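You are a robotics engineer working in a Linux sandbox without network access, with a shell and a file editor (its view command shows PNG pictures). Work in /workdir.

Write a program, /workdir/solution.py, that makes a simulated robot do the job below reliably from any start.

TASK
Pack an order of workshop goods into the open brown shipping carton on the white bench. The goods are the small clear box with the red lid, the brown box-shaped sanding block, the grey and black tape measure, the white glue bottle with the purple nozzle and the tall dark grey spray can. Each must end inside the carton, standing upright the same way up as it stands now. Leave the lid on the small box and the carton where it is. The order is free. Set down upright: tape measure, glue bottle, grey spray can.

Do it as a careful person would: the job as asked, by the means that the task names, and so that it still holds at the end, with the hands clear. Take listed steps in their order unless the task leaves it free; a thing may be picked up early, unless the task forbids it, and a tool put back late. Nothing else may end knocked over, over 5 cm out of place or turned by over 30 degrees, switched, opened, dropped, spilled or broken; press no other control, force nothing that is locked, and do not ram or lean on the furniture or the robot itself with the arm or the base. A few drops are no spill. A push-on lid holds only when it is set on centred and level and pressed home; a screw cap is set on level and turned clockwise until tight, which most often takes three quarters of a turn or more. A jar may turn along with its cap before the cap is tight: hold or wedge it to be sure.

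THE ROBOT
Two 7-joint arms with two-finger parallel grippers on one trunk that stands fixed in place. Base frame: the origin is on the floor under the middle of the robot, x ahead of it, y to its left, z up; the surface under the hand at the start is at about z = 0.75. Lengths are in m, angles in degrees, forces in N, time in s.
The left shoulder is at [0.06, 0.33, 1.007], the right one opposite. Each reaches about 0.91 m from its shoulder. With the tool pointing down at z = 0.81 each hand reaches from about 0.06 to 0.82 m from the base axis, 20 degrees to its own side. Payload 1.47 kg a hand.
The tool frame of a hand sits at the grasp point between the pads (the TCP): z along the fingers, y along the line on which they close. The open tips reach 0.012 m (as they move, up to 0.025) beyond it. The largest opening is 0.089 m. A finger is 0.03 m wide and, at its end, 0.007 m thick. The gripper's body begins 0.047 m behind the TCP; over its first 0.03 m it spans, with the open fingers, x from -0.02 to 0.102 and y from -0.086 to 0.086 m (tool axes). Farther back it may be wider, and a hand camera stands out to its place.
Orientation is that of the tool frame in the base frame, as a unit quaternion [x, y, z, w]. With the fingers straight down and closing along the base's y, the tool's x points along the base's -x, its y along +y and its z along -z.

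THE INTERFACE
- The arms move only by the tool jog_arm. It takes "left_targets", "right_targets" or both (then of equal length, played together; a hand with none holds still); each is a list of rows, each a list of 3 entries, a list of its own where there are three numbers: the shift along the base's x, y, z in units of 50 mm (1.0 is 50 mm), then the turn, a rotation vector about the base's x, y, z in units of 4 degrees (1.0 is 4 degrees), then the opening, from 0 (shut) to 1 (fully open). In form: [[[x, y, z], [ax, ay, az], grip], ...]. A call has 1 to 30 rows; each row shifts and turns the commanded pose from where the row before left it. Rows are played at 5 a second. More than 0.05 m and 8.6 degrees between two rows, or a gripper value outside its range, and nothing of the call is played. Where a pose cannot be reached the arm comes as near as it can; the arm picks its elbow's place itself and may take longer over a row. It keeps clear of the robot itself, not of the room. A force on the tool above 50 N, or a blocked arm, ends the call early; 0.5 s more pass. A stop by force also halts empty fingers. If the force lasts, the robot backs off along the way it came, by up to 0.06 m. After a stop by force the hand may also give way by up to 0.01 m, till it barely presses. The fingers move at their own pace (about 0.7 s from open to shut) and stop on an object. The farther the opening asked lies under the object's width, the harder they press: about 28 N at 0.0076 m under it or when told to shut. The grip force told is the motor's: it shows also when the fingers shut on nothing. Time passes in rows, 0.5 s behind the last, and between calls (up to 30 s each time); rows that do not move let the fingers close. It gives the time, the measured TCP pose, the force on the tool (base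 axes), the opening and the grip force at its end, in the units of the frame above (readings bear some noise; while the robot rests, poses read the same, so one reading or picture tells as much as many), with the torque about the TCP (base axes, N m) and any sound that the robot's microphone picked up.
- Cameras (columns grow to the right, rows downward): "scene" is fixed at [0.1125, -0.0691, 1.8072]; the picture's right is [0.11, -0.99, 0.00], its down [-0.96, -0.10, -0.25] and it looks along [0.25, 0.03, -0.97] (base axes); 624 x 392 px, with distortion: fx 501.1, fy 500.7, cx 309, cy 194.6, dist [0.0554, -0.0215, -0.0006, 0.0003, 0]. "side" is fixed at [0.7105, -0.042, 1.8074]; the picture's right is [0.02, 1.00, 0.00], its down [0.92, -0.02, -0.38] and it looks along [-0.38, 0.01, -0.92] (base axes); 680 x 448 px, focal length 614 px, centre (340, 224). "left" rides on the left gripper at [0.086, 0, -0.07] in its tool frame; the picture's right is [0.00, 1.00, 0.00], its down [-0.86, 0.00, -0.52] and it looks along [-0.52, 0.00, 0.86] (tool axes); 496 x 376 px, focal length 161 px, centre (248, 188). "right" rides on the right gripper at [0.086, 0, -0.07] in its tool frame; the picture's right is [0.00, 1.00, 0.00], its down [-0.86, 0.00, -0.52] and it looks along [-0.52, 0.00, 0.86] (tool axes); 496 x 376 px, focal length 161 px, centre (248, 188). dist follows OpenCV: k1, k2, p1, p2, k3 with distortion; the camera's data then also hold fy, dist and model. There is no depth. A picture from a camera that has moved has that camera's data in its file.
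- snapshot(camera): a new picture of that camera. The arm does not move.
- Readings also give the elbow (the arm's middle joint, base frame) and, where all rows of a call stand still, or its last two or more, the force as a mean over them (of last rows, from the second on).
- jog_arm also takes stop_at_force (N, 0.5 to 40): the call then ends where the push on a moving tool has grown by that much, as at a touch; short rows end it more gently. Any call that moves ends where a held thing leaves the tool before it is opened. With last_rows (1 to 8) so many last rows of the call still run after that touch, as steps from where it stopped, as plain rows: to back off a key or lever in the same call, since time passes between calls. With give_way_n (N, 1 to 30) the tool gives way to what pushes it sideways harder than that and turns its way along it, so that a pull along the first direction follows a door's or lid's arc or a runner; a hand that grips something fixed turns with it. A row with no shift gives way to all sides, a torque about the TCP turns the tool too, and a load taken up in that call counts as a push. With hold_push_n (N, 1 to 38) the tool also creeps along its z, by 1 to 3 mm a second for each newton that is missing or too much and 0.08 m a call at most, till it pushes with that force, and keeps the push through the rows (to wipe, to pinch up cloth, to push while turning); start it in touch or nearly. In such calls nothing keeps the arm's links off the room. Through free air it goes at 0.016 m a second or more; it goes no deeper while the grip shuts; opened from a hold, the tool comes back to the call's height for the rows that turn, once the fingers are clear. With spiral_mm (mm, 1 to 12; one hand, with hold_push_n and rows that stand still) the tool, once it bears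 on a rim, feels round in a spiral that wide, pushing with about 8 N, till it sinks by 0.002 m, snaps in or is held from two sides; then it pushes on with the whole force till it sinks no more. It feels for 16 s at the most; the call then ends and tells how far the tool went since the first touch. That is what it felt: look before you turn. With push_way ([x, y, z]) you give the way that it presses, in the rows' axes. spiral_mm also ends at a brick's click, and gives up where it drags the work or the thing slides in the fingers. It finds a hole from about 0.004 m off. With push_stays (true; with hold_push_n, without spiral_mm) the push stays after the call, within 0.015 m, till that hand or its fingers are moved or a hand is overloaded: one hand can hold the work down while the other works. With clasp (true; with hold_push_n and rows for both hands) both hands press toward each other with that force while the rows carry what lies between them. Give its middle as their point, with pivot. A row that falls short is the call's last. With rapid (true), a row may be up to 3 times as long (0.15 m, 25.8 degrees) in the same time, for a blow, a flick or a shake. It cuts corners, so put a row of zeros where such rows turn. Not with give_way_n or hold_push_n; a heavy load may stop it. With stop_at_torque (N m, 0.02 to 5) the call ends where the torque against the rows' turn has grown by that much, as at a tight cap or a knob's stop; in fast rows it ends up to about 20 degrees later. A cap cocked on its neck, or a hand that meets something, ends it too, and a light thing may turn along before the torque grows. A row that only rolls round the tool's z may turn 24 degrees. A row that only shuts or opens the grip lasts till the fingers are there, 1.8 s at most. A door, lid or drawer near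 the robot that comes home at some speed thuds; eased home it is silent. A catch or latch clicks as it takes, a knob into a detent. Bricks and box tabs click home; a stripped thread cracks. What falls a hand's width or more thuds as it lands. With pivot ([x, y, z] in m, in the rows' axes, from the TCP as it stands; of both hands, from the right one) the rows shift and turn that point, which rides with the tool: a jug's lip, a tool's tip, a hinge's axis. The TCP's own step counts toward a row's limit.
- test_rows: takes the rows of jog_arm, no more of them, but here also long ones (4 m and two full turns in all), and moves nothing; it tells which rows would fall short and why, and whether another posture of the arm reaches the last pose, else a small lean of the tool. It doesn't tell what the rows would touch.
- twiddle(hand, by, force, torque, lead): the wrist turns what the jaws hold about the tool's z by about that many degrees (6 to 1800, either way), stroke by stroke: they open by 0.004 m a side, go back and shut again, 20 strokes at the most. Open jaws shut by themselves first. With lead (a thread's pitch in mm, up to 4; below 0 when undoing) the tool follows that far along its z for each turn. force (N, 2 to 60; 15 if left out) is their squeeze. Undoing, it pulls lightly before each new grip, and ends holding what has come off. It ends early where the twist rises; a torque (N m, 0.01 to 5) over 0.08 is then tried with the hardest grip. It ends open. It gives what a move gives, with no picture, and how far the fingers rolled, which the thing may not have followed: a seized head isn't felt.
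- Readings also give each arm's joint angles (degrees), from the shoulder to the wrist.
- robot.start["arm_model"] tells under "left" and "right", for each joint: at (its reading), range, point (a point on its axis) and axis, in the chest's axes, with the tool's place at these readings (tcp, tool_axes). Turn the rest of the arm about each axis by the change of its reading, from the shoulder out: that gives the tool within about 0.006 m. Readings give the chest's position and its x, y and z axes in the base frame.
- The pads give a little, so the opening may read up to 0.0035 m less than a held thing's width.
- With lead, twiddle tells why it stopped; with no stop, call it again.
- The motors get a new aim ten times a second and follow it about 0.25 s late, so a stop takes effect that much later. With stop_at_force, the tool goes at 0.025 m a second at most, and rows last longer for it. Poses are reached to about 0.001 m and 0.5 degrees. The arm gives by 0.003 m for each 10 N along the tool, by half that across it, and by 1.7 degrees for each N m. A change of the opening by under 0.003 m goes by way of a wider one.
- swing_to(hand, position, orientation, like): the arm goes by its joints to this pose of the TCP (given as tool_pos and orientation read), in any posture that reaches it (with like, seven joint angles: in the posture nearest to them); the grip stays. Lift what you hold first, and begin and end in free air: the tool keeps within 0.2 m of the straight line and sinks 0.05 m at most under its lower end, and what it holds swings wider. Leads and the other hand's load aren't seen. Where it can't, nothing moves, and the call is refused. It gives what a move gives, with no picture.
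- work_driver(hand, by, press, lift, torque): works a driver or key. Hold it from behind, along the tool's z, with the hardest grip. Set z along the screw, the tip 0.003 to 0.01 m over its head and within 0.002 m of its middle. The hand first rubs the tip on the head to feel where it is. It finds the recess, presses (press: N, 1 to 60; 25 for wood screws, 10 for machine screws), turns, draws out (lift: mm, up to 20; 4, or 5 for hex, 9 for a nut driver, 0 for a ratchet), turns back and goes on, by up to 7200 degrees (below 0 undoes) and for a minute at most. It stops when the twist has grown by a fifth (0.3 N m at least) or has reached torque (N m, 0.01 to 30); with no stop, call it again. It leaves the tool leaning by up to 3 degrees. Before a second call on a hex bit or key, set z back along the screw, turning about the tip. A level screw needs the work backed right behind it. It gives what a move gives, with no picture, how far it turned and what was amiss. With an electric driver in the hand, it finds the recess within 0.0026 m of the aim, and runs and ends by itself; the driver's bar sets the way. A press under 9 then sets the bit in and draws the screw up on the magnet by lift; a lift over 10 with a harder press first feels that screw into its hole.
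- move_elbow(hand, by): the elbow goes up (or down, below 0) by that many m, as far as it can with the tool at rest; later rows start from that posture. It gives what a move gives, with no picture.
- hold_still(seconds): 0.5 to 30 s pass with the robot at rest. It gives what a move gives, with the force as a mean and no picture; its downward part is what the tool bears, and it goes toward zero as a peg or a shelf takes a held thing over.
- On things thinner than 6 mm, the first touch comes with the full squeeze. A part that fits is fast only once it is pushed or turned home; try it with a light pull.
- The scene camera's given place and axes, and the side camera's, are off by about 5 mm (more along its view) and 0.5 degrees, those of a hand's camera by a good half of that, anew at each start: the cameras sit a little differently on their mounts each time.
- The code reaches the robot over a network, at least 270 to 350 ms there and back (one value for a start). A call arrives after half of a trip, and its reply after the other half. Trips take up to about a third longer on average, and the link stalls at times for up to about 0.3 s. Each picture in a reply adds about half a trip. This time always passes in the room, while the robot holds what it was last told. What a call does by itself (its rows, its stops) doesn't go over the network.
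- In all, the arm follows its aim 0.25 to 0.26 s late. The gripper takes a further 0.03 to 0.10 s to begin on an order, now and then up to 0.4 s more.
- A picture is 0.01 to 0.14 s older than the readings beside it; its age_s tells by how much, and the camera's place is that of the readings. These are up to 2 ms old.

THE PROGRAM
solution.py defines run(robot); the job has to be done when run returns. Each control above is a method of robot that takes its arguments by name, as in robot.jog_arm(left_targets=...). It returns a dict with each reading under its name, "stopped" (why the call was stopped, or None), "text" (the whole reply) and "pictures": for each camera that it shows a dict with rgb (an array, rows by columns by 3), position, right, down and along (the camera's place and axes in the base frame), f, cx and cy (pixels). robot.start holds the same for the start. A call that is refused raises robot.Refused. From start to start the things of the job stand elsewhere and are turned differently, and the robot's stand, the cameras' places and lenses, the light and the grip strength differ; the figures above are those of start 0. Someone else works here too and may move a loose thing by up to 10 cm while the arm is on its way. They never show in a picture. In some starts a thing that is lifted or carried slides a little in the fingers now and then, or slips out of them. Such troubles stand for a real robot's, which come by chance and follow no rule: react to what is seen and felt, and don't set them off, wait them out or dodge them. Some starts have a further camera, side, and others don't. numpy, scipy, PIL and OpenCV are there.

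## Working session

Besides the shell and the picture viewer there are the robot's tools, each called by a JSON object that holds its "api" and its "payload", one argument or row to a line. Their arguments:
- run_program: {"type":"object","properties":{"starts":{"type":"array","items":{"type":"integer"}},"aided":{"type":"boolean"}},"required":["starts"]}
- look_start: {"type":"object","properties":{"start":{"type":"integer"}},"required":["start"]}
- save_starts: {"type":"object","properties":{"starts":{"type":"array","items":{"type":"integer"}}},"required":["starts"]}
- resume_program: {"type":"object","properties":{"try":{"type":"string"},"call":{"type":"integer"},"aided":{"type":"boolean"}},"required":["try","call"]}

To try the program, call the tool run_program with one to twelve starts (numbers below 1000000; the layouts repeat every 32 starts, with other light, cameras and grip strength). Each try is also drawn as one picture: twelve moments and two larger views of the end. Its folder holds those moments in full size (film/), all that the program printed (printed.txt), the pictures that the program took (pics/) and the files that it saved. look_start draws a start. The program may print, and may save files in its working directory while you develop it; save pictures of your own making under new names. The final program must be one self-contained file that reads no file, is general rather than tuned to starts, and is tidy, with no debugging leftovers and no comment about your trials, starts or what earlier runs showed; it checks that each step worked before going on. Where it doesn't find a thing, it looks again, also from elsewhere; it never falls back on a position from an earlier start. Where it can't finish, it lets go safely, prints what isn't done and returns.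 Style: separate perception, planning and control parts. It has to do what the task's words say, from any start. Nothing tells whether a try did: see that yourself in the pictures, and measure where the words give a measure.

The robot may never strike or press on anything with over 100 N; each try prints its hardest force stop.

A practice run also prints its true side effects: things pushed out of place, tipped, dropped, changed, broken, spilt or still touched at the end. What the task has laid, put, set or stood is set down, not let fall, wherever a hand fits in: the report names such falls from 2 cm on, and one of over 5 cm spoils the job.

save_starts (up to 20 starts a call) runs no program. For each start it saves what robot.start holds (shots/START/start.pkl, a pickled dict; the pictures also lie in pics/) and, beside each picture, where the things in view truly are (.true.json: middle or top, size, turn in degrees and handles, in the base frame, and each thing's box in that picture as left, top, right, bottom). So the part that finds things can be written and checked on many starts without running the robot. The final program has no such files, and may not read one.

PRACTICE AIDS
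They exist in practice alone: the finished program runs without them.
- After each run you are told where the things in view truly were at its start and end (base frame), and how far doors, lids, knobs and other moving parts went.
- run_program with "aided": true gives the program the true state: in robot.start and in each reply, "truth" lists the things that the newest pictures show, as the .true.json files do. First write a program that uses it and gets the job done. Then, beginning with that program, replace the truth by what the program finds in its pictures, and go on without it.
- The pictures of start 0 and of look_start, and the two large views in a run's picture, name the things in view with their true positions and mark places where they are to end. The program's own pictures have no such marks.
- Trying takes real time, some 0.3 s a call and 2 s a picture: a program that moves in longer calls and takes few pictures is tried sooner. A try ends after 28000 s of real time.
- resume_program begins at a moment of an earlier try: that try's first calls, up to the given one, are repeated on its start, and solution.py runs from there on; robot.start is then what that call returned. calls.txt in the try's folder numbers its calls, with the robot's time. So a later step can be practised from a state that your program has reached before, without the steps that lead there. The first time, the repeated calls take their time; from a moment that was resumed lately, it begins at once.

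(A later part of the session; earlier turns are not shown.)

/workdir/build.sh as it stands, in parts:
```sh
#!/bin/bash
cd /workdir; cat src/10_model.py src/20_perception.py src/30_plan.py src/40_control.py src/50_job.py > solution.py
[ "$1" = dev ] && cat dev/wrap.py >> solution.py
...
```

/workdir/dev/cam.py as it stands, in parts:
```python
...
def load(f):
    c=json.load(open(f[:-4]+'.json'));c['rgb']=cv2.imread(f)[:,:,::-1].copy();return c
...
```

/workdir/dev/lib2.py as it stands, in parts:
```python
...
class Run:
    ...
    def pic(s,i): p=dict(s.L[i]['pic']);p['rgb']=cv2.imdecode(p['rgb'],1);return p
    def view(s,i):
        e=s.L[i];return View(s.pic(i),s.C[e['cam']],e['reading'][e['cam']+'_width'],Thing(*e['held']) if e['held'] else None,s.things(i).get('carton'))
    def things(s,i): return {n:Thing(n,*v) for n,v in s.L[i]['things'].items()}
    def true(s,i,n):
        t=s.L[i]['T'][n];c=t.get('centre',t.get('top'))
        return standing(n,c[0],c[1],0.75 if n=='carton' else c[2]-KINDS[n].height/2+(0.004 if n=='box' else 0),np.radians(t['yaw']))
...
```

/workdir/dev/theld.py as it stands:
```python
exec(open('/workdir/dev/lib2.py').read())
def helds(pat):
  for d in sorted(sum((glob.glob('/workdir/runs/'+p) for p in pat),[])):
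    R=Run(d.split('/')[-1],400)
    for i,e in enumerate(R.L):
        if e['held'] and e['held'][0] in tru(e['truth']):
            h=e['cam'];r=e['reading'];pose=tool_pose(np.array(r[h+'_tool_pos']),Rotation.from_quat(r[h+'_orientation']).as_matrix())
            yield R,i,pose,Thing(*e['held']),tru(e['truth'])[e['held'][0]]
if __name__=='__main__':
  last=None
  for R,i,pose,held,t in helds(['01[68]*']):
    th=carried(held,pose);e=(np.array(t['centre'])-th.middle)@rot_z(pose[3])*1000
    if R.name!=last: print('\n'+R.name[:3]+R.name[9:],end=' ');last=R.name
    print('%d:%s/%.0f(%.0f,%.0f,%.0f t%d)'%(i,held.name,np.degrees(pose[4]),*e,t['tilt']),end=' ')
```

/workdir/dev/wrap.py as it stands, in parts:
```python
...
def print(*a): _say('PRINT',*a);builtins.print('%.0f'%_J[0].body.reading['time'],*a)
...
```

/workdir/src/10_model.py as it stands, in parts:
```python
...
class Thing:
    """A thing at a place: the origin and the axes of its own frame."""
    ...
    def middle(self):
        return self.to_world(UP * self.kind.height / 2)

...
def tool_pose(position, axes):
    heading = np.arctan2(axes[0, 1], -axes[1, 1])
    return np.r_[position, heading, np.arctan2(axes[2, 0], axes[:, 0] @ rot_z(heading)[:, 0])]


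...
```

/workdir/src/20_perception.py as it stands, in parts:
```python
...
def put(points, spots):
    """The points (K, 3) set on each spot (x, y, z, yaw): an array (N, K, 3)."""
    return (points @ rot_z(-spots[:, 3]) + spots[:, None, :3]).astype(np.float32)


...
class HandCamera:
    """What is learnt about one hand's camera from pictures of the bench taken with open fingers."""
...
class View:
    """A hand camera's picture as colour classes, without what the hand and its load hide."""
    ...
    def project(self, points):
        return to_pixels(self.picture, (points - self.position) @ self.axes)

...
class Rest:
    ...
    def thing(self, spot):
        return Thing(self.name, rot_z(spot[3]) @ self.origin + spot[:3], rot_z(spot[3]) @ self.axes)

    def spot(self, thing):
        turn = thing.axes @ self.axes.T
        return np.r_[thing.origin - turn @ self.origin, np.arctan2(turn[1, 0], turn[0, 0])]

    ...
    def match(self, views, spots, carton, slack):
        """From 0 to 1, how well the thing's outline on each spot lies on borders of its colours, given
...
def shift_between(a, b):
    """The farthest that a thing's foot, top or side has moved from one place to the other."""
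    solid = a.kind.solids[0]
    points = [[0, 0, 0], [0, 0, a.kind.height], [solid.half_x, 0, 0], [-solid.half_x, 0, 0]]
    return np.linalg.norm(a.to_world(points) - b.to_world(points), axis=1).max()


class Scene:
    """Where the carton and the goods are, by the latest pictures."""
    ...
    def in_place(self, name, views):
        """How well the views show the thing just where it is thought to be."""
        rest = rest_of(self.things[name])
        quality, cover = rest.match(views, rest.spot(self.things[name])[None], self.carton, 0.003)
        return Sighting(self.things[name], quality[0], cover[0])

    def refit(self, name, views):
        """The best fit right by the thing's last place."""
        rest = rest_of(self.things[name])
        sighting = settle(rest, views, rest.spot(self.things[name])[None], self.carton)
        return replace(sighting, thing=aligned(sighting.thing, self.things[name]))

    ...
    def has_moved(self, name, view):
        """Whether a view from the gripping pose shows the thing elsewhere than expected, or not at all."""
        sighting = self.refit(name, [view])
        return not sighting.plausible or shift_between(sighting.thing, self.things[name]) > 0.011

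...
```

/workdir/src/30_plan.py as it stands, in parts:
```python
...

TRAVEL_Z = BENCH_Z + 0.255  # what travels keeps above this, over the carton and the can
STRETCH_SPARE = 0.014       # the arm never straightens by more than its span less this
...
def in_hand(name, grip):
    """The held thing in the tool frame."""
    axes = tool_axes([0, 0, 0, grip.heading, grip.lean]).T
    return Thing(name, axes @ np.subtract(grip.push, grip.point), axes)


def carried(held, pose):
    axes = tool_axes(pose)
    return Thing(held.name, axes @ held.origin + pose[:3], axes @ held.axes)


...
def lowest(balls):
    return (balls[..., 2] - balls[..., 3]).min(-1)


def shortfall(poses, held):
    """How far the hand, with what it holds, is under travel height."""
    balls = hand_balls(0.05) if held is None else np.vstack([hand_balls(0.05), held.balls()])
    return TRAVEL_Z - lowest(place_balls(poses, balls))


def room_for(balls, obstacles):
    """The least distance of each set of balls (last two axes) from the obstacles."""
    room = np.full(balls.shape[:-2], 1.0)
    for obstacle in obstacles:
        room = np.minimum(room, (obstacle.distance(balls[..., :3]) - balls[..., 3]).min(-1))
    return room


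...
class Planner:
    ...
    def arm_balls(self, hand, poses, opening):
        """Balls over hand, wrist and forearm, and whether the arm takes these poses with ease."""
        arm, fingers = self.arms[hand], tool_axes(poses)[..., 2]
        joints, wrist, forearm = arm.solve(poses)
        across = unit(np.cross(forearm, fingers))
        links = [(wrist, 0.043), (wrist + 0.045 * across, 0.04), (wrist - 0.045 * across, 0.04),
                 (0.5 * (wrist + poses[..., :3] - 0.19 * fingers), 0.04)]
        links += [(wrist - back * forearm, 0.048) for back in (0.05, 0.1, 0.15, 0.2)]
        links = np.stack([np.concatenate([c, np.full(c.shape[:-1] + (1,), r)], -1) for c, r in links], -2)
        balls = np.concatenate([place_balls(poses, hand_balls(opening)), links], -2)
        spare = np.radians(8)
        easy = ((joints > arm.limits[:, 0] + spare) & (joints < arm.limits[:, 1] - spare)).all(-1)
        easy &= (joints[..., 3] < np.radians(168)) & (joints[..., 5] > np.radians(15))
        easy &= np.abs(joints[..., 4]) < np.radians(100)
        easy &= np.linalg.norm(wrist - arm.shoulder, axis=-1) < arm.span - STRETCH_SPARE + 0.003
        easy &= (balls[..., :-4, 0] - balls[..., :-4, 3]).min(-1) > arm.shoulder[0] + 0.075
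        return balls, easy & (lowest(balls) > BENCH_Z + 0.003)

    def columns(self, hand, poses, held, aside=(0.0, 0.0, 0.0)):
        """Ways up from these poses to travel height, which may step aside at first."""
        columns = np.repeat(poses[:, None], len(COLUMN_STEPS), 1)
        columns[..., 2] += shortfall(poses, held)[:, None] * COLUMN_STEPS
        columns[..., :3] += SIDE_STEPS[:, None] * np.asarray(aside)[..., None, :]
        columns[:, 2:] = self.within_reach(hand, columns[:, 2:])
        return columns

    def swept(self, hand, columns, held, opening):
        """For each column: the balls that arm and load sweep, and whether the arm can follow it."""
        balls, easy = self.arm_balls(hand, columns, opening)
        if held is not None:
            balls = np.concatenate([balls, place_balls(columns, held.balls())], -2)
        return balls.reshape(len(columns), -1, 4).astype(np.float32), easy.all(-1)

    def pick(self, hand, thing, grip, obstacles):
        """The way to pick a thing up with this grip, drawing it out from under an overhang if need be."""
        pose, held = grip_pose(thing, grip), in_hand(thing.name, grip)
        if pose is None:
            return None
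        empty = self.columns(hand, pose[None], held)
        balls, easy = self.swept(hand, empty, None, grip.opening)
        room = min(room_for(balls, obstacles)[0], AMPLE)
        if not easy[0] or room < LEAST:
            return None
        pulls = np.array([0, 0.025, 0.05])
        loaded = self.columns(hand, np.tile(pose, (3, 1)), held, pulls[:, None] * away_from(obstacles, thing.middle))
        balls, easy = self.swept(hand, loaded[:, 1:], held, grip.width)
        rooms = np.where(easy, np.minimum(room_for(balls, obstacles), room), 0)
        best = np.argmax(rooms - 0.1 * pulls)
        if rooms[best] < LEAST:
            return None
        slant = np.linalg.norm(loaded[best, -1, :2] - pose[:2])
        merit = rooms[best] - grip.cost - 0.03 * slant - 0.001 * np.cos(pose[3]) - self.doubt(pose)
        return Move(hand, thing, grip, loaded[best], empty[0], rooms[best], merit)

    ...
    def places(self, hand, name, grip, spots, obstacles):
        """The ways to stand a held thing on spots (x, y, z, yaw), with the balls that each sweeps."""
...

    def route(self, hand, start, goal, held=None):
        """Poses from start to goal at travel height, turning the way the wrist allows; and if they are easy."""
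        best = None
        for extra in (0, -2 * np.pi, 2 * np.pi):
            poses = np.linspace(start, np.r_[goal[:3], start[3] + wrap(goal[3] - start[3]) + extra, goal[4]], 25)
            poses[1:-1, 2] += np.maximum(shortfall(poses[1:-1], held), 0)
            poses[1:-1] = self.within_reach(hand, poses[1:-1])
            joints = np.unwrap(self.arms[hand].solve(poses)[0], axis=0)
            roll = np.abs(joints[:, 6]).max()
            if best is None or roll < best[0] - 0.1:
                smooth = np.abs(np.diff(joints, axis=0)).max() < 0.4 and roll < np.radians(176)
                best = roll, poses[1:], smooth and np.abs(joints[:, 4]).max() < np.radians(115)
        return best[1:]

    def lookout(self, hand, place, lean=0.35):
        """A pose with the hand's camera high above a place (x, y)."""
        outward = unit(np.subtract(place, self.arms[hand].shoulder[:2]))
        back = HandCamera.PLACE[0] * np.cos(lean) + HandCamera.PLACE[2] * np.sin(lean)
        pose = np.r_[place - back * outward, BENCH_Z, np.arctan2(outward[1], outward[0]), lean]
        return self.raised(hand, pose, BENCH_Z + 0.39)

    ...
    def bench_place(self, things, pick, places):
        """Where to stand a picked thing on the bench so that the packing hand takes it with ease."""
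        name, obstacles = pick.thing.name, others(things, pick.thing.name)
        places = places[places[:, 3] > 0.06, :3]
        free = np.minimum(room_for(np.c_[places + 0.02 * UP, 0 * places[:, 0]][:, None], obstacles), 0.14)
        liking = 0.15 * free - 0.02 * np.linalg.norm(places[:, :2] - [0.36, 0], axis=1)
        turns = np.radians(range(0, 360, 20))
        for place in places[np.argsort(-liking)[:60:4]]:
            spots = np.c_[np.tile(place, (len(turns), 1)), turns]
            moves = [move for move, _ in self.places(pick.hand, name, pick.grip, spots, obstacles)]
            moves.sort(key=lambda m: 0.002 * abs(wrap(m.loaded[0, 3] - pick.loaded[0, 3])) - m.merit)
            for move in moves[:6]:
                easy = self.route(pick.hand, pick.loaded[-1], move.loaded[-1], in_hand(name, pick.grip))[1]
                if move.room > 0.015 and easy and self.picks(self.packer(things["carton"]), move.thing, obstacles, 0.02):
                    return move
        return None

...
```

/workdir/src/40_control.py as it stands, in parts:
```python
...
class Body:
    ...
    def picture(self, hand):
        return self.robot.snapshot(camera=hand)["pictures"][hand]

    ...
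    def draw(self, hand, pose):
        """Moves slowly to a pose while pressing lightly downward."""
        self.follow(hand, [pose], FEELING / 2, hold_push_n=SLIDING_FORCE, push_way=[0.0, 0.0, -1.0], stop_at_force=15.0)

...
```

```bash
cd /workdir && cat > dev/tslide.py <<'E'
exec(open('/workdir/dev/theld.py').read().split("if __name__")[0])
import pickle,os
if not os.path.exists('tmp/helds.pkl') or len(sys.argv)>1:
    D=[]
    for R,i,pose,held,t in helds(sys.argv[1:] or ['01[568]*']):
        e=R.L[i];h=e['cam']
        D.append(dict(run=R.name,i=i,pose=pose,held=(held.name,held.origin,held.axes),t=t,pic=R.pic(i),bc=R.C[h].bench_colour,off=R.C[h].offset,w=e['reading'][h+'_width'],carton=e['things']['carton']))
    pickle.dump(D,open('tmp/helds.pkl','wb'))
D=pickle.load(open('tmp/helds.pkl','rb'))
def mk(d):
    c=HandCamera.__new__(HandCamera);c.bench_colour=d['bc'];c.offset=d['off']
    th=carried(Thing(*d['held']),d['pose'])
    return View(d['pic'],c,d['w'],None,Thing('carton',*d['carton'])),th
if __name__=='__main__':
  for n in GOODS:
    out=[]
    for d in D:
        if d['held'][0]!=n: continue
        v,th=mk(d);true=-(d['t']['centre'][2]-th.middle[2])*1000-(4 if n=='box' else 0)
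        rest=RESTS[n][0];spot=rest.spot(th)
        S=np.arange(-0.006,0.05,0.002)
        fwd=np.r_[np.cos(d['pose'][3]),np.sin(d['pose'][3]),0,0]
        vals=np.max([rest.match([v],spot-S[:,None]*[0,0,1,0]+a*fwd,None,0.002)[0] for a in (0,)],0)
        vals2=np.max([rest.match([v],spot-S[:,None]*[0,0,1,0]+a*fwd,None,0.002)[0] for a in (-0.004,-0.002,0,0.002,0.004)],0)
        out.append('%.0f:%.0f/%.0f(q%.2f)'%(true,S[vals.argmax()]*1000,S[vals2.argmax()]*1000,vals.max()))
    print(n,' '.join(out))
E
time python3 dev/tslide.py
```

```text
box 0:2/2(q0.50) 2:2/2(q0.75) -0:36/34(q0.32) 1:2/4(q0.52) 0:26/28(q0.38) 0:0/2(q0.64) 1:0/0(q0.75) 1:2/2(q0.67) -0:0/0(q0.47) 1:0/0(q0.70) 1:26/26(q0.39) 0:2/4(q0.18) 1:0/2(q0.44) -0:28/28(q0.35) 0:2/2(q0.47) 1:36/36(q0.33) 1:2/2(q0.59) 1:14/14(q0.37) 2:34/36(q0.30) -2:0/0(q0.51) 1:26/28(q0.36) -1:38/36(q0.32) 0:28/28(q0.34)
block 1:0/0(q0.62) 2:0/0(q0.59) 1:-4/-4(q0.48) 9:10/6(q0.53) 3:-6/0(q0.41) 0:2/0(q0.42) -3:-4/-4(q0.63) 2:4/8(q0.31) 3:2/2(q0.39) 0:0/0(q0.28) 0:0/0(q0.60) 16:18/16(q0.46) 4:-4/2(q0.37) 19:20/20(q0.62) 8:-2/-2(q0.61) 0:0/0(q0.46) 0:2/0(q0.61) -1:2/-2(q0.38) 2:2/0(q0.61) 1:2/2(q0.60) 1:2/2(q0.43) 11:12/10(q0.42) 11:12/10(q0.63)
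tape 0:-2/-4(q0.40) 0:0/-4(q0.36) -0:-4/-4(q0.47) -0:0/0(q0.68) 1:-6/-2(q0.41) 0:0/0(q0.54) 0:-6/-6(q0.55) 1:0/0(q0.69) 6:-4/-6(q0.52) -3:-4/-4(q0.67) -0:2/-2(q0.51) 13:4/6(q0.59) 0:0/-2(q0.48) 3:0/4(q0.55) 1:-4/-4(q0.57) -0:0/-4(q0.48) -1:-2/-6(q0.54) 3:-6/-6(q0.46) 1:-6/-6(q0.45) 8:0/2(q0.39) 0:2/0(q0.48) 1:2/2(q0.48) 1:2/-2(q0.50)
glue 1:2/2(q0.59) 0:2/2(q0.56) -1:2/-2(q0.62) 2:0/0(q0.65) 0:-2/-4(q0.51) 0:-4/0(q0.42) 0:0/0(q0.47) 0:0/0(q0.49) -1:-2/2(q0.52) 1:-4/0(q0.51) 0:-2/-2(q0.47) 1:-2/-2(q0.62) 1:2/4(q0.48) -0:0/0(q0.66) 3:-2/2(q0.38) 3:0/0(q0.56) 7:6/10(q0.46) 1:4/4(q0.38) 1:-4/-2(q0.36) -0:-2/2(q0.44) -1:2/2(q0.53) 1:-2/-2(q0.39)
can -1:4/4(q0.45) -0:2/0(q0.35) 1:2/4(q0.40) 2:4/4(q0.42) 4:6/6(q0.40) 1:20/24(q0.38) 0:16/4(q0.33) -1:-2/0(q0.48) 3:4/8(q0.40) -0:4/2(q0.37) 1:6/4(q0.30) 6:2/2(q0.39) 0:2/4(q0.43) -1:2/2(q0.37) -0:2/0(q0.41) -1:0/4(q0.42) 7:8/8(q0.48) -1:4/6(q0.39) 4:28/-6(q0.28) 30:36/34(q0.39) 30:34/-6(q0.36) 36:0/0(q0.41) 3:0/0(q0.35)
real	0m15.252s
user	0m14.691s
sys	0m0.685s
```

```bash
cd /workdir && cat > dev/tslide_show.py <<'E'
import sys
args=sys.argv[1:];sys.argv=sys.argv[:1]
exec(open('/workdir/dev/tslide.py').read().split("if __name__")[0])
from PIL import Image
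n=args[0];I=[int(a) for a in args[1].split(',')]
E=[d for d in D if d['held'][0]==n];ims=[]
for i in I:
    d=E[i];v,th=mk(d);true=d['t']['centre'][2]-th.middle[2]
    im=(255*(v.picture['rgb']/255.)**0.6).astype(np.uint8)
    im=draw(v,[replace(th,origin=th.origin+UP*true)],(255,0,0),im)[130:,110:386]
    cv2.putText(im:=im.copy(),'%d %.0f'%(i,-true*1000),(3,14),0,.5,(255,255,0))
    ims.append(im)
while len(ims)%4: ims.append(0*ims[0])
Image.fromarray(np.vstack([np.hstack(ims[k:k+4]) for k in range(0,len(ims),4)])).save('tmp/a.png')
E
python3 dev/tslide_show.py can 0,5,6,10,13,16,18,19,20,21,22,11
```

```text
Traceback (most recent call last):
  File "/workdir/dev/tslide_show.py", line 3, in <module>
    exec(open('/workdir/dev/tslide.py').read().split("if __name__")[0])
    ~~~~^^^^^^^^^^^^^^^^^^^^^^^^^^^^^^^^^^^^^^^^^^^^^^^^^^^^^^^^^^^^^^^
  File "<string>", line 1
    exec(open('/workdir/dev/theld.py').read().split("
                                                    ^
SyntaxError: unterminated string literal (detected at line 1)
```

View /workdir/tmp/a.png

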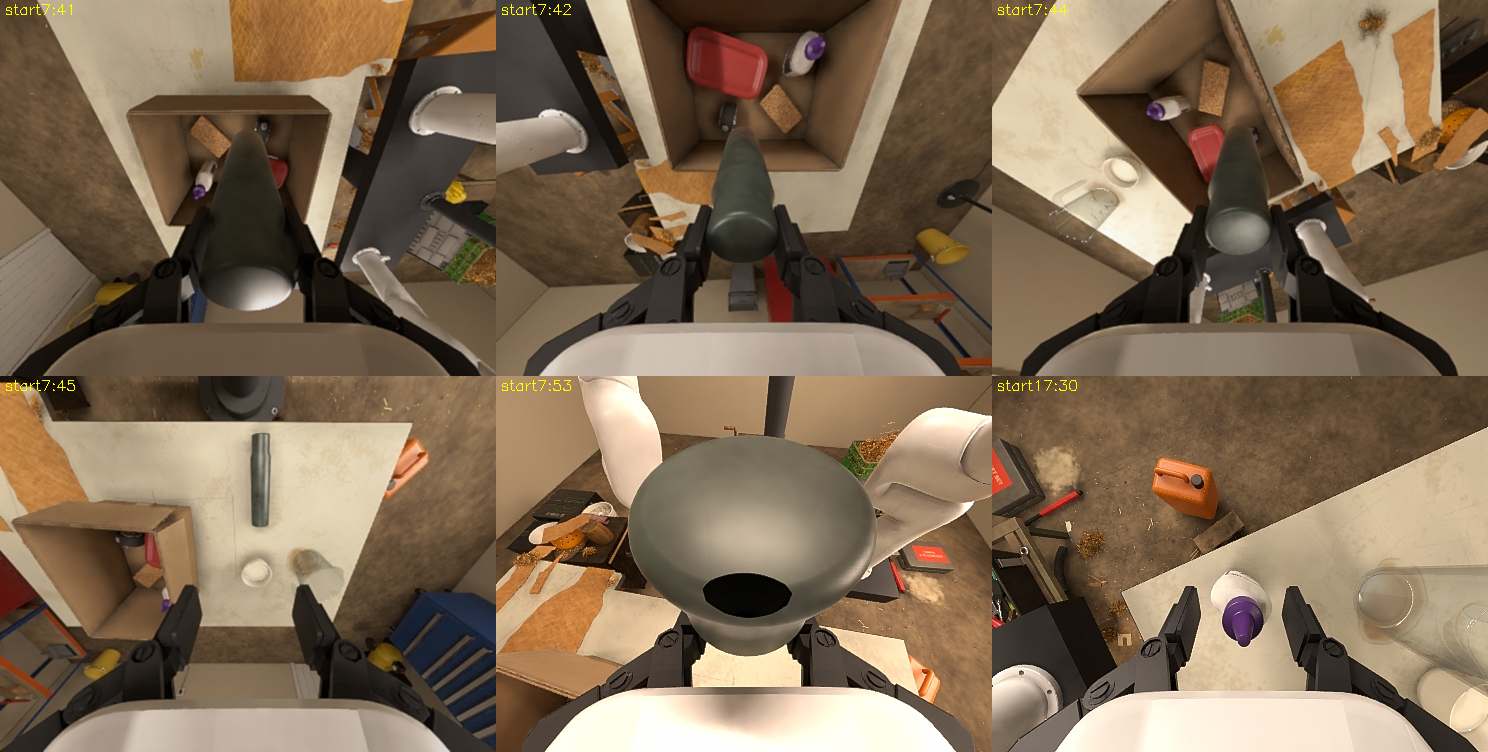

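```bash
cd /workdir && grep -h "has_moved True" -B8 runs/01[58]*/log.txt | grep "has_moved\|pic \|nearby\|refit" | cut -c1-150; cat dev/show.py; grep -l "has_moved True" runs/01[58]*/log.txt
```

```text
264   nearby glue(0.493,0.297,64)[e 2,-0,2] q0.57 c0.5 cpu 0.8
274   pic 22 right close_on<transfer<take
274   refit glue(0.491,0.293,72)[e 0,-4,10] q0.55 c0.8 cpu 0.1
274   nearby glue(0.491,0.293,72)[e 0,-4,10] q0.55 c0.8 cpu 0.8
280   pic 23 right close_on<transfer<take
280   refit glue(0.491,0.294,75)[e 0,-3,13] q0.17 c0.8 cpu 0.1
280   has_moved True glue(0.491,0.293,72)[e 0,-4,10] q0.18 c0.8 cpu 0.1
587   pic 49 right close_on<transfer<take
587   refit glue(0.443,0.330,121)[e 2,-4,-3] q0.45 c0.8 cpu 0.1
587   nearby glue(0.443,0.330,121)[e 2,-4,-3] q0.45 c0.8 cpu 0.8
587   refit glue(0.442,0.334,121)[e 1,0,-3] q0.47 c1.5 cpu 0.1
593   pic 50 right close_on<transfer<take
593   refit glue(0.441,0.337,130)[e -0,3,6] q0.19 c0.8 cpu 0.1
593   has_moved True glue(0.442,0.334,121)[e 1,0,-3] q0.14 c0.8 cpu 0.1
96   pic 7 right close_on<transfer<take
96   refit box(0.349,-0.339,89)[e -1,1,-1] q0.77 c0.7 cpu 0.0
96   nearby box(0.349,-0.339,89)[e -1,1,-1] q0.77 c0.7 cpu 0.2
96   refit box(0.349,-0.339,90)[e -1,1,-0] q0.68 c1.7 cpu 0.0
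101   pic 8 right close_on<transfer<take
101   refit box(0.350,-0.357,88)[e 0,-17,-2] q0.59 c0.5 cpu 0.0
101   has_moved True box(0.349,-0.339,90)[e -1,1,-0] q0.50 c0.5 cpu 0.0
132   pic 10 right close_on<transfer<take
132   refit box(0.349,-0.339,91)[e -1,1,1] q0.75 c0.7 cpu 0.0
132   nearby box(0.349,-0.339,91)[e -1,1,1] q0.75 c0.7 cpu 0.2
132   refit box(0.350,-0.340,91)[e -0,0,1] q0.69 c1.7 cpu 0.0
137   pic 11 right close_on<transfer<take
137   refit box(0.350,-0.326,90)[e -0,14,0] q0.52 c0.5 cpu 0.0
137   has_moved True box(0.350,-0.340,91)[e -0,0,1] q0.44 c0.4 cpu 0.0
exec(open('/workdir/dev/lib2.py').read())
ims=[];R={}
for a in sys.argv[2:]:
    d,I=a.split(':')
    if d not in R: R[d]=Run(d,400)
    for i in I.split(','):
        im=R[d].pic(int(i))['rgb'].copy();cv2.putText(im,d[4:]+':'+i,(4,14),0,.5,(255,255,0),1);ims.append(im)
n=3 if len(ims)>4 else 2
while len(ims)%n: ims.append(ims[0]*0)
cv2.imwrite('/workdir/tmp/'+sys.argv[1]+'.png',np.vstack([np.hstack(ims[k:k+n]) for k in range(0,len(ims),n)])[...,::-1])
runs/018_start12/log.txt
runs/018_start25/log.txt
runs/018_start7/log.txt
```

```bash
cd /workdir && cat > dev/showfit.py <<'E'
exec(open('/workdir/dev/lib2.py').read())
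ims=[];R={}
for a in sys.argv[2:]:
    d,n,I=a.split(':')
    if d not in R: R[d]=Run(d,400)
    for i in map(int,I.split(',')):
        r=R[d];v=r.view(i);im=(255*(v.picture['rgb']/255.)**0.7).astype(np.uint8)
        t=r.true(i,n);draw(v,[t],(255,0,0),im)
        c=v.project(t.middle)[0].round().astype(int);x=np.clip(c[0]-110,0,496-220);y=np.clip(c[1]-110,0,376-220)
        cl=np.dstack([v.shares[KINDS[n].parts[0][0]]]*3)*v.clear[...,None]*255
        o=np.vstack([im[y:y+220,x:x+220],cl[y:y+220,x:x+220].astype(np.uint8)])
        o=cv2.resize(o,None,fx=1.4,fy=1.4);cv2.putText(o,d[4:]+':%d'%i,(4,14),0,.5,(255,255,0),1);ims.append(o)
cv2.imwrite('/workdir/tmp/'+sys.argv[1]+'.png',np.hstack(ims)[...,::-1])
E
python3 dev/showfit.py a 018_start7:can:34 018_start7:box:8 018_start12:glue:23 018_start25:glue:50 018_start7:can:35
```

```text
(no output)
```

View /workdir/tmp/a.png

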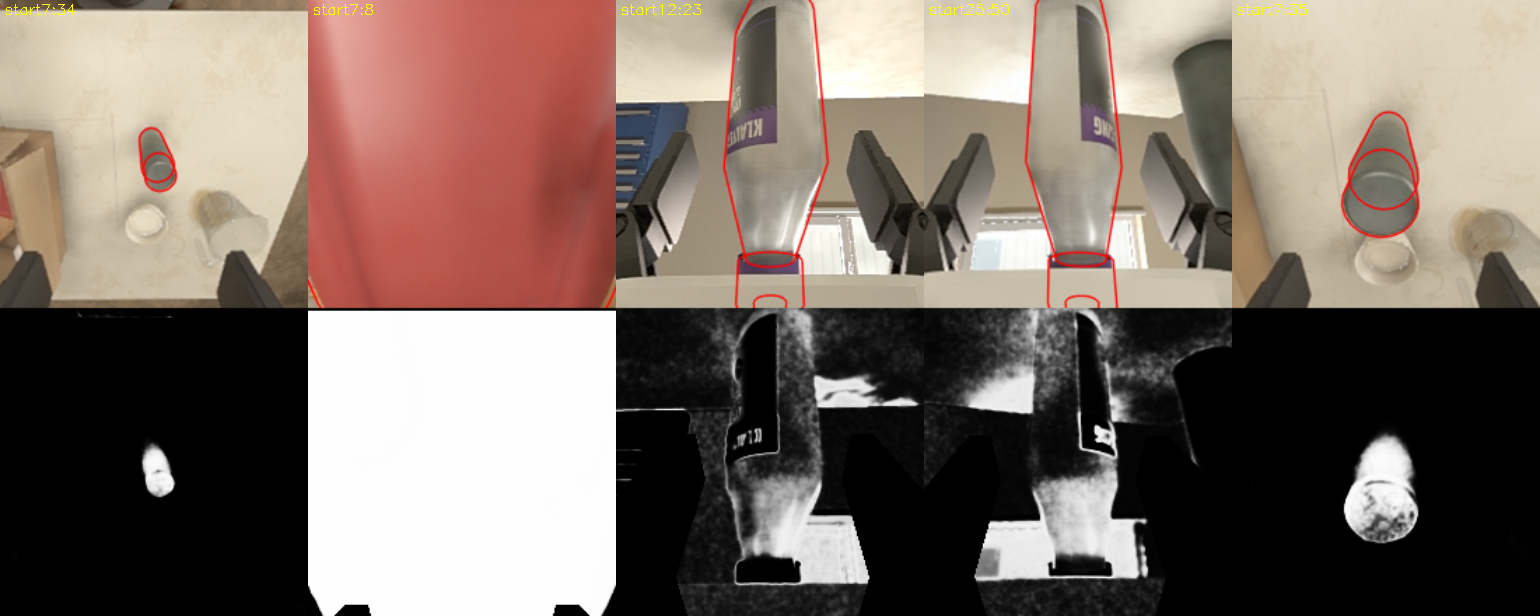

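```bash
cd /workdir && cat > dev/tmoved.py <<'E'
exec(open('/workdir/dev/lib2.py').read())
rng=np.random.default_rng(0);S={n:[] for n in GOODS}
for d in sorted(glob.glob('/workdir/runs/01[568]*')):
    R=Run(d.split('/')[-1],400);log=open(d+'/log.txt').read().split('\n')
    for k,l in enumerate(log):
        if ' has_moved ' not in l: continue
        n=l.split()[3].split('(')[0];i=int([x for x in log[:k] if ' pic ' in x][-1].split()[2])
        v=R.view(i);sc=Scene();sc.things=R.things(i);th=sc.things[n]
        if not th.upright: continue
        def f(t):
            sc.things[n]=t;a=sc.refit(n,[v]);return sc.in_place(n,[v]).quality,a.quality,shift_between(a.thing,t)
        r=R.L[i]['reading'];h=R.L[i]['cam'];lean=np.degrees(tool_pose(np.zeros(3),Rotation.from_quat(r[h+'_orientation']).as_matrix())[4])
        row=[lean,*f(th)]
        for m in (0.025,0.05,0.08):
            a=rng.uniform(0,6.28);row+=f(replace(th,origin=th.origin+m*np.r_[np.cos(a),np.sin(a),0]))
        S[n].append(row)
pickle.dump(S,open('tmp/moved.pkl','wb'))
for n in GOODS:
    A=np.array(S[n]);print(n,len(A))
    o=np.argsort(A[:,1])[:5];print('  worst true',[(round(A[j,0]),*A[j,1:4].round(3).tolist()) for j in o]);print('  max shift',np.sort(A[:,3])[-4:])
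    for k,m in ((4,25),(7,50),(10,80)): print('  moved',m,'inplace',np.sort(A[:,k])[-5:],'refit',np.sort(A[:,k+1])[-5:])
E
time python3 dev/tmoved.py
```

```text
box 27
  worst true [(0, 0.284, 0.306, 0.007), (0, 0.296, 0.313, 0.006), (0, 0.297, 0.324, 0.003), (0, 0.306, 0.318, 0.002), (0, 0.321, 0.311, 0.003)]
  max shift [0.006 0.007 0.014 0.019]
  moved 25 inplace [0.22  0.237 0.27  0.359 0.418] refit [0.628 0.633 0.649 0.684 0.743]
  moved 50 inplace [0.125 0.13  0.144 0.212 0.58 ] refit [0.351 0.363 0.4   0.579 0.591]
  moved 80 inplace [0.083 0.084 0.102 0.181 0.265] refit [0.205 0.242 0.303 0.306 0.579]
block 26
  worst true [(0, 0.057, 0.298, 0.024), (45, 0.548, 0.541, 0.002), (30, 0.564, 0.542, 0.0), (30, 0.583, 0.578, 0.001), (15, 0.631, 0.647, 0.001)]
  max shift [0.002 0.002 0.002 0.024]
  moved 25 inplace [0.214 0.246 0.278 0.311 0.323] refit [0.721 0.729 0.738 0.741 0.781]
  moved 50 inplace [0.116 0.125 0.137 0.146 0.151] refit [0.346 0.355 0.367 0.37  0.433]
  moved 80 inplace [0.087 0.093 0.101 0.143 0.192] refit [0.16  0.189 0.214 0.316 0.343]
tape 29
  worst true [(-30, 0.451, 0.552, 0.009), (-15, 0.458, 0.494, 0.007), (-15, 0.474, 0.527, 0.006), (0, 0.536, 0.593, 0.005), (0, 0.579, 0.618, 0.005)]
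  max shift [0.006 0.006 0.007 0.009]
  moved 25 inplace [0.205 0.211 0.217 0.275 0.35 ] refit [0.731 0.734 0.747 0.757 0.766]
  moved 50 inplace [0.069 0.096 0.098 0.122 0.196] refit [0.212 0.25  0.297 0.301 0.431]
  moved 80 inplace [0.095 0.096 0.128 0.142 0.151] refit [0.197 0.216 0.223 0.308 0.363]
glue 32
  worst true [(-35, 0.139, 0.189, 0.007), (-35, 0.176, 0.173, 0.003), (-35, 0.206, 0.205, 0.006), (45, 0.454, 0.497, 0.001), (30, 0.476, 0.449, 0.003)]
  max shift [0.006 0.007 0.008 0.009]
  moved 25 inplace [0.095 0.11  0.126 0.146 0.176] refit [0.651 0.653 0.656 0.666 0.679]
  moved 50 inplace [0.068 0.07  0.079 0.093 0.138] refit [0.18  0.185 0.194 0.225 0.227]
  moved 80 inplace [0.048 0.048 0.063 0.066 0.069] refit [0.119 0.123 0.145 0.169 0.24 ]
can 23
  worst true [(30, 0.496, 0.484, 0.003), (30, 0.549, 0.489, 0.001), (0, 0.575, 0.535, 0.003), (30, 0.581, 0.574, 0.002), (0, 0.603, 0.524, 0.002)]
  max shift [0.002 0.003 0.003 0.003]
  moved 25 inplace [0.135 0.154 0.184 0.185 0.217] refit [0.637 0.651 0.66  0.663 0.671]
  moved 50 inplace [0.104 0.105 0.219 0.226 0.271] refit [0.204 0.24  0.255 0.257 0.295]
  moved 80 inplace [0.085 0.085 0.088 0.192 0.196] refit [0.199 0.207 0.21  0.224 0.227]
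real	0m32.427s
user	0m31.953s
sys	0m0.292s
```

```bash
cd /workdir && cp -r src tmp/src_018 && python3 - <<'E'
import re
def sub(f,a,b,n=1):
    s=open(f).read();assert s.count(a)>=1,(f,a);assert n!=1 or s.count(a)==1,(f,a,s.count(a));open(f,'w').write(s.replace(a,b))
P='src/30_plan.py'
sub(P,'''TRAVEL_Z = BENCH_Z + 0.255  # what travels keeps above this, over the carton and the can''',
'''TRAVEL_Z = BENCH_Z + 0.265  # what travels keeps above this, over the carton and the can
DIPS = (0.21, 0.15, 0.08)   # how far under travel height a thing may be carried across the bench''')
sub(P,'''def room_for(balls, obstacles):''','''def at_heights(column, heights):
    """The poses on a column, or straight beyond its ends, at these heights above its foot."""
    z = column[0, 2] + np.asarray(heights)
    return np.stack([z if i == 2 else np.interp(z, column[:, 2], column[:, i]) for i in range(5)], -1)


def top_of(column, dip=0.0):
    return at_heights(column, column[-1, 2] - column[0, 2] - dip)


def room_for(balls, obstacles):''')
sub(P,'''        """Balls over hand, wrist and forearm, and whether the arm takes these poses with ease."""''',
'''        """Balls over hand, wrist and forearm, and the arm's ease in these poses: 0 at a limit, 1 with a reserve."""''')
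a=open(P).read();i=a.index("        spare = np.radians(8)");j=a.index("    def columns(")
open(P,'w').write(a[:i]+'''        low = np.maximum(arm.limits[:, 0], np.radians([-360, -360, -360, -360, -108, 7, -360]))
        high = np.minimum(arm.limits[:, 1], np.radians([360, 360, 360, 176, 108, 360, 360]))
        reserves = [np.minimum(joints - low, high - joints).min(-1) / np.radians(8),
                    (arm.span - np.linalg.norm(wrist - arm.shoulder, axis=-1)) / (STRETCH_SPARE - 0.003),
                    ((balls[..., :-4, 0] - balls[..., :-4, 3]).min(-1) - arm.shoulder[0] - 0.055) / 0.02]
        return balls, np.min(reserves, axis=0) * (lowest(balls) > BENCH_Z + 0.003)

'''+a[j:])
sub(P,'''    def swept(self, hand, columns, held, opening):
        """For each column: the balls that arm and load sweep, and whether the arm can follow it."""
        balls, easy = self.arm_balls(hand, columns, opening)''','''    def swept(self, hand, columns, held, opening, reserve=1.0):
        """For each column: the balls that arm and load sweep, and whether the arm can follow it."""
        balls, ease = self.arm_balls(hand, columns, opening)''')
sub(P,"astype(np.float32), easy.all(-1)","astype(np.float32), (ease > reserve).all(-1)")
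sub(P,"def pick(self, hand, thing, grip, obstacles):","def pick(self, hand, thing, grip, obstacles, reserve=1.0):")
sub(P,"self.swept(hand, empty, None, grip.opening)","self.swept(hand, empty, None, grip.opening, reserve)")
sub(P,"self.swept(hand, loaded[:, 1:], held, grip.width)","self.swept(hand, loaded[:, 1:], held, grip.width, reserve)")
sub(P,'''    def route(self, hand, start, goal, held=None):
        """Poses from start to goal at travel height, turning the way the wrist allows; and if they are easy."""''',
'''    def route(self, hand, start, goal, held=None, dip=0.0):
        """Poses from start to goal at travel height less the dip, turning as the wrist allows; and if they are easy."""''')
sub(P,"np.maximum(shortfall(poses[1:-1], held), 0)","np.maximum(shortfall(poses[1:-1], held) - dip, 0)")
sub(P,'''    def lookout(''','''    def dip(self, pick, put, obstacles):
        """How far under travel height the thing can be carried from the pick to the put with room to spare."""
        held = in_hand(pick.thing.name, pick.grip)
        for dip in DIPS:
            poses, smooth = self.route(pick.hand, top_of(pick.loaded, dip), top_of(put.loaded, dip), held, dip)
            balls, easy = self.swept(pick.hand, poses[None], held, pick.grip.width, 0.5)
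            if smooth and easy[0] and room_for(balls, obstacles)[0] > 0.025:
                return dip
        return 0.0

    def lookout(''')
sub(P,'''        places = places[places[:, 3] > 0.06, :3]
        free = np.minimum(room_for(np.c_[places + 0.02 * UP, 0 * places[:, 0]][:, None], obstacles), 0.14)
        liking = 0.15 * free - 0.02 * np.linalg.norm(places[:, :2] - [0.36, 0], axis=1)''',
'''        places, to_edge = np.split(places[places[:, 3] > 0.06], [3], axis=1)
        free = np.minimum(room_for(np.c_[places + 0.02 * UP, 0 * to_edge][:, None], obstacles), 0.14)
        liking = (0.15 * free + 0.08 * np.minimum(to_edge[:, 0], 0.15)
                  - 0.02 * np.linalg.norm(places[:, :2] - [0.4, 0], axis=1))''')
S='src/20_perception.py'
sub(S,'''        sighting = self.refit(name, [view])
        return not sighting.plausible or shift_between(sighting.thing, self.things[name]) > 0.011''',
'''        if view.axes[2, 2] > -0.45:  # a nearly level view shows it against the room, which tells little
            return False
        here, best = self.in_place(name, [view]), self.refit(name, [view])
        beside = shift_between(best.thing, here.thing) > 0.011 and best.quality > here.quality + 0.15
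        return beside or not here.plausible''')
E
cat dev/tplan.py
```

```text
import pickle,json,glob,time,sys
for f in ('10_model','20_perception','30_plan'): exec(open(f'/workdir/src/{f}.py').read())
NM={'peg box':'box','sanding block':'block','tape measure':'tape','glue bottle':'glue','grey primer can':'can','carton':'carton','lid':'box','measuring jug':'jug','latex dish':'dish'}
def truth(s):
    W={}
    for f in glob.glob(f'/workdir/shots/{s}/pics/*.true.json'):
        for t in json.load(open(f))['things']:
            if t['name'] in NM:
                c=t.get('centre',t.get('top'));W[NM[t['name']]]=standing(NM[t['name']],c[0],c[1],0.75,np.radians(t['yaw']))
    if 'jug' in W: W['jug']=replace(W['jug'],origin=W['jug'].origin+[-.013,.007,0])
    return W
PL=grid((0.31,-0.36,.75),(0.55,0.40,.75),0.02);PL=np.c_[PL,PL[:,0]-0.265]
def sim(P,W,limit=9):
    out=[]
    for i in range(limit):
        wait=[n for n in GOODS if not(W[n].upright and lies_in(W['carton'],W[n].origin))]
        if not wait: return out
        t=P.next_step(W,wait,PL)
        if not t: return out+['STUCK']
        if isinstance(t,Slide):
            sh=(t.last[0]-t.first[0])[:3];n=t.thing.name;out.append('SLIDE %s %s lean %.0f'%(n,sh[:2].round(3),np.degrees(t.first[0,4])));W[n]=replace(t.thing,origin=t.thing.origin+sh);continue
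        pk,put=t;n=pk.thing.name
        r=room_for(P.swept(put.hand,put.loaded[None],in_hand(n,put.grip),release_opening(put.grip))[0],others(W,n))[0]
        ok=P.route(pk.hand,pk.loaded[-1],put.loaded[-1],in_hand(n,pk.grip))[1]
        out.append('%s%s%s(%.0f,%.0f,%d°)%s'%(n,'' if pk.hand=='right' else '/L','' if lies_in(W['carton'],put.thing.origin) else '>bench',pk.room*1000,r*1000,round(np.degrees(pk.grip.lean))+(1000 if n=='glue' and pk.grip.point[2]==0.1 else 0)*np.sign(pk.grip.lean),'' if ok else '!route'));W[n]=put.thing
    return out+['LOOP']
def planner(s): st=pickle.load(open(f'/workdir/shots/{s}/start.pkl','rb'));return Planner({h:ArmModel(st,h) for h in HANDS})
if __name__=='__main__':
  for s in sys.argv[1:]:
    t0=time.time();print(s,*sim(planner(s),truth(s)),'%.0fs'%(time.time()-t0),flush=True)
```

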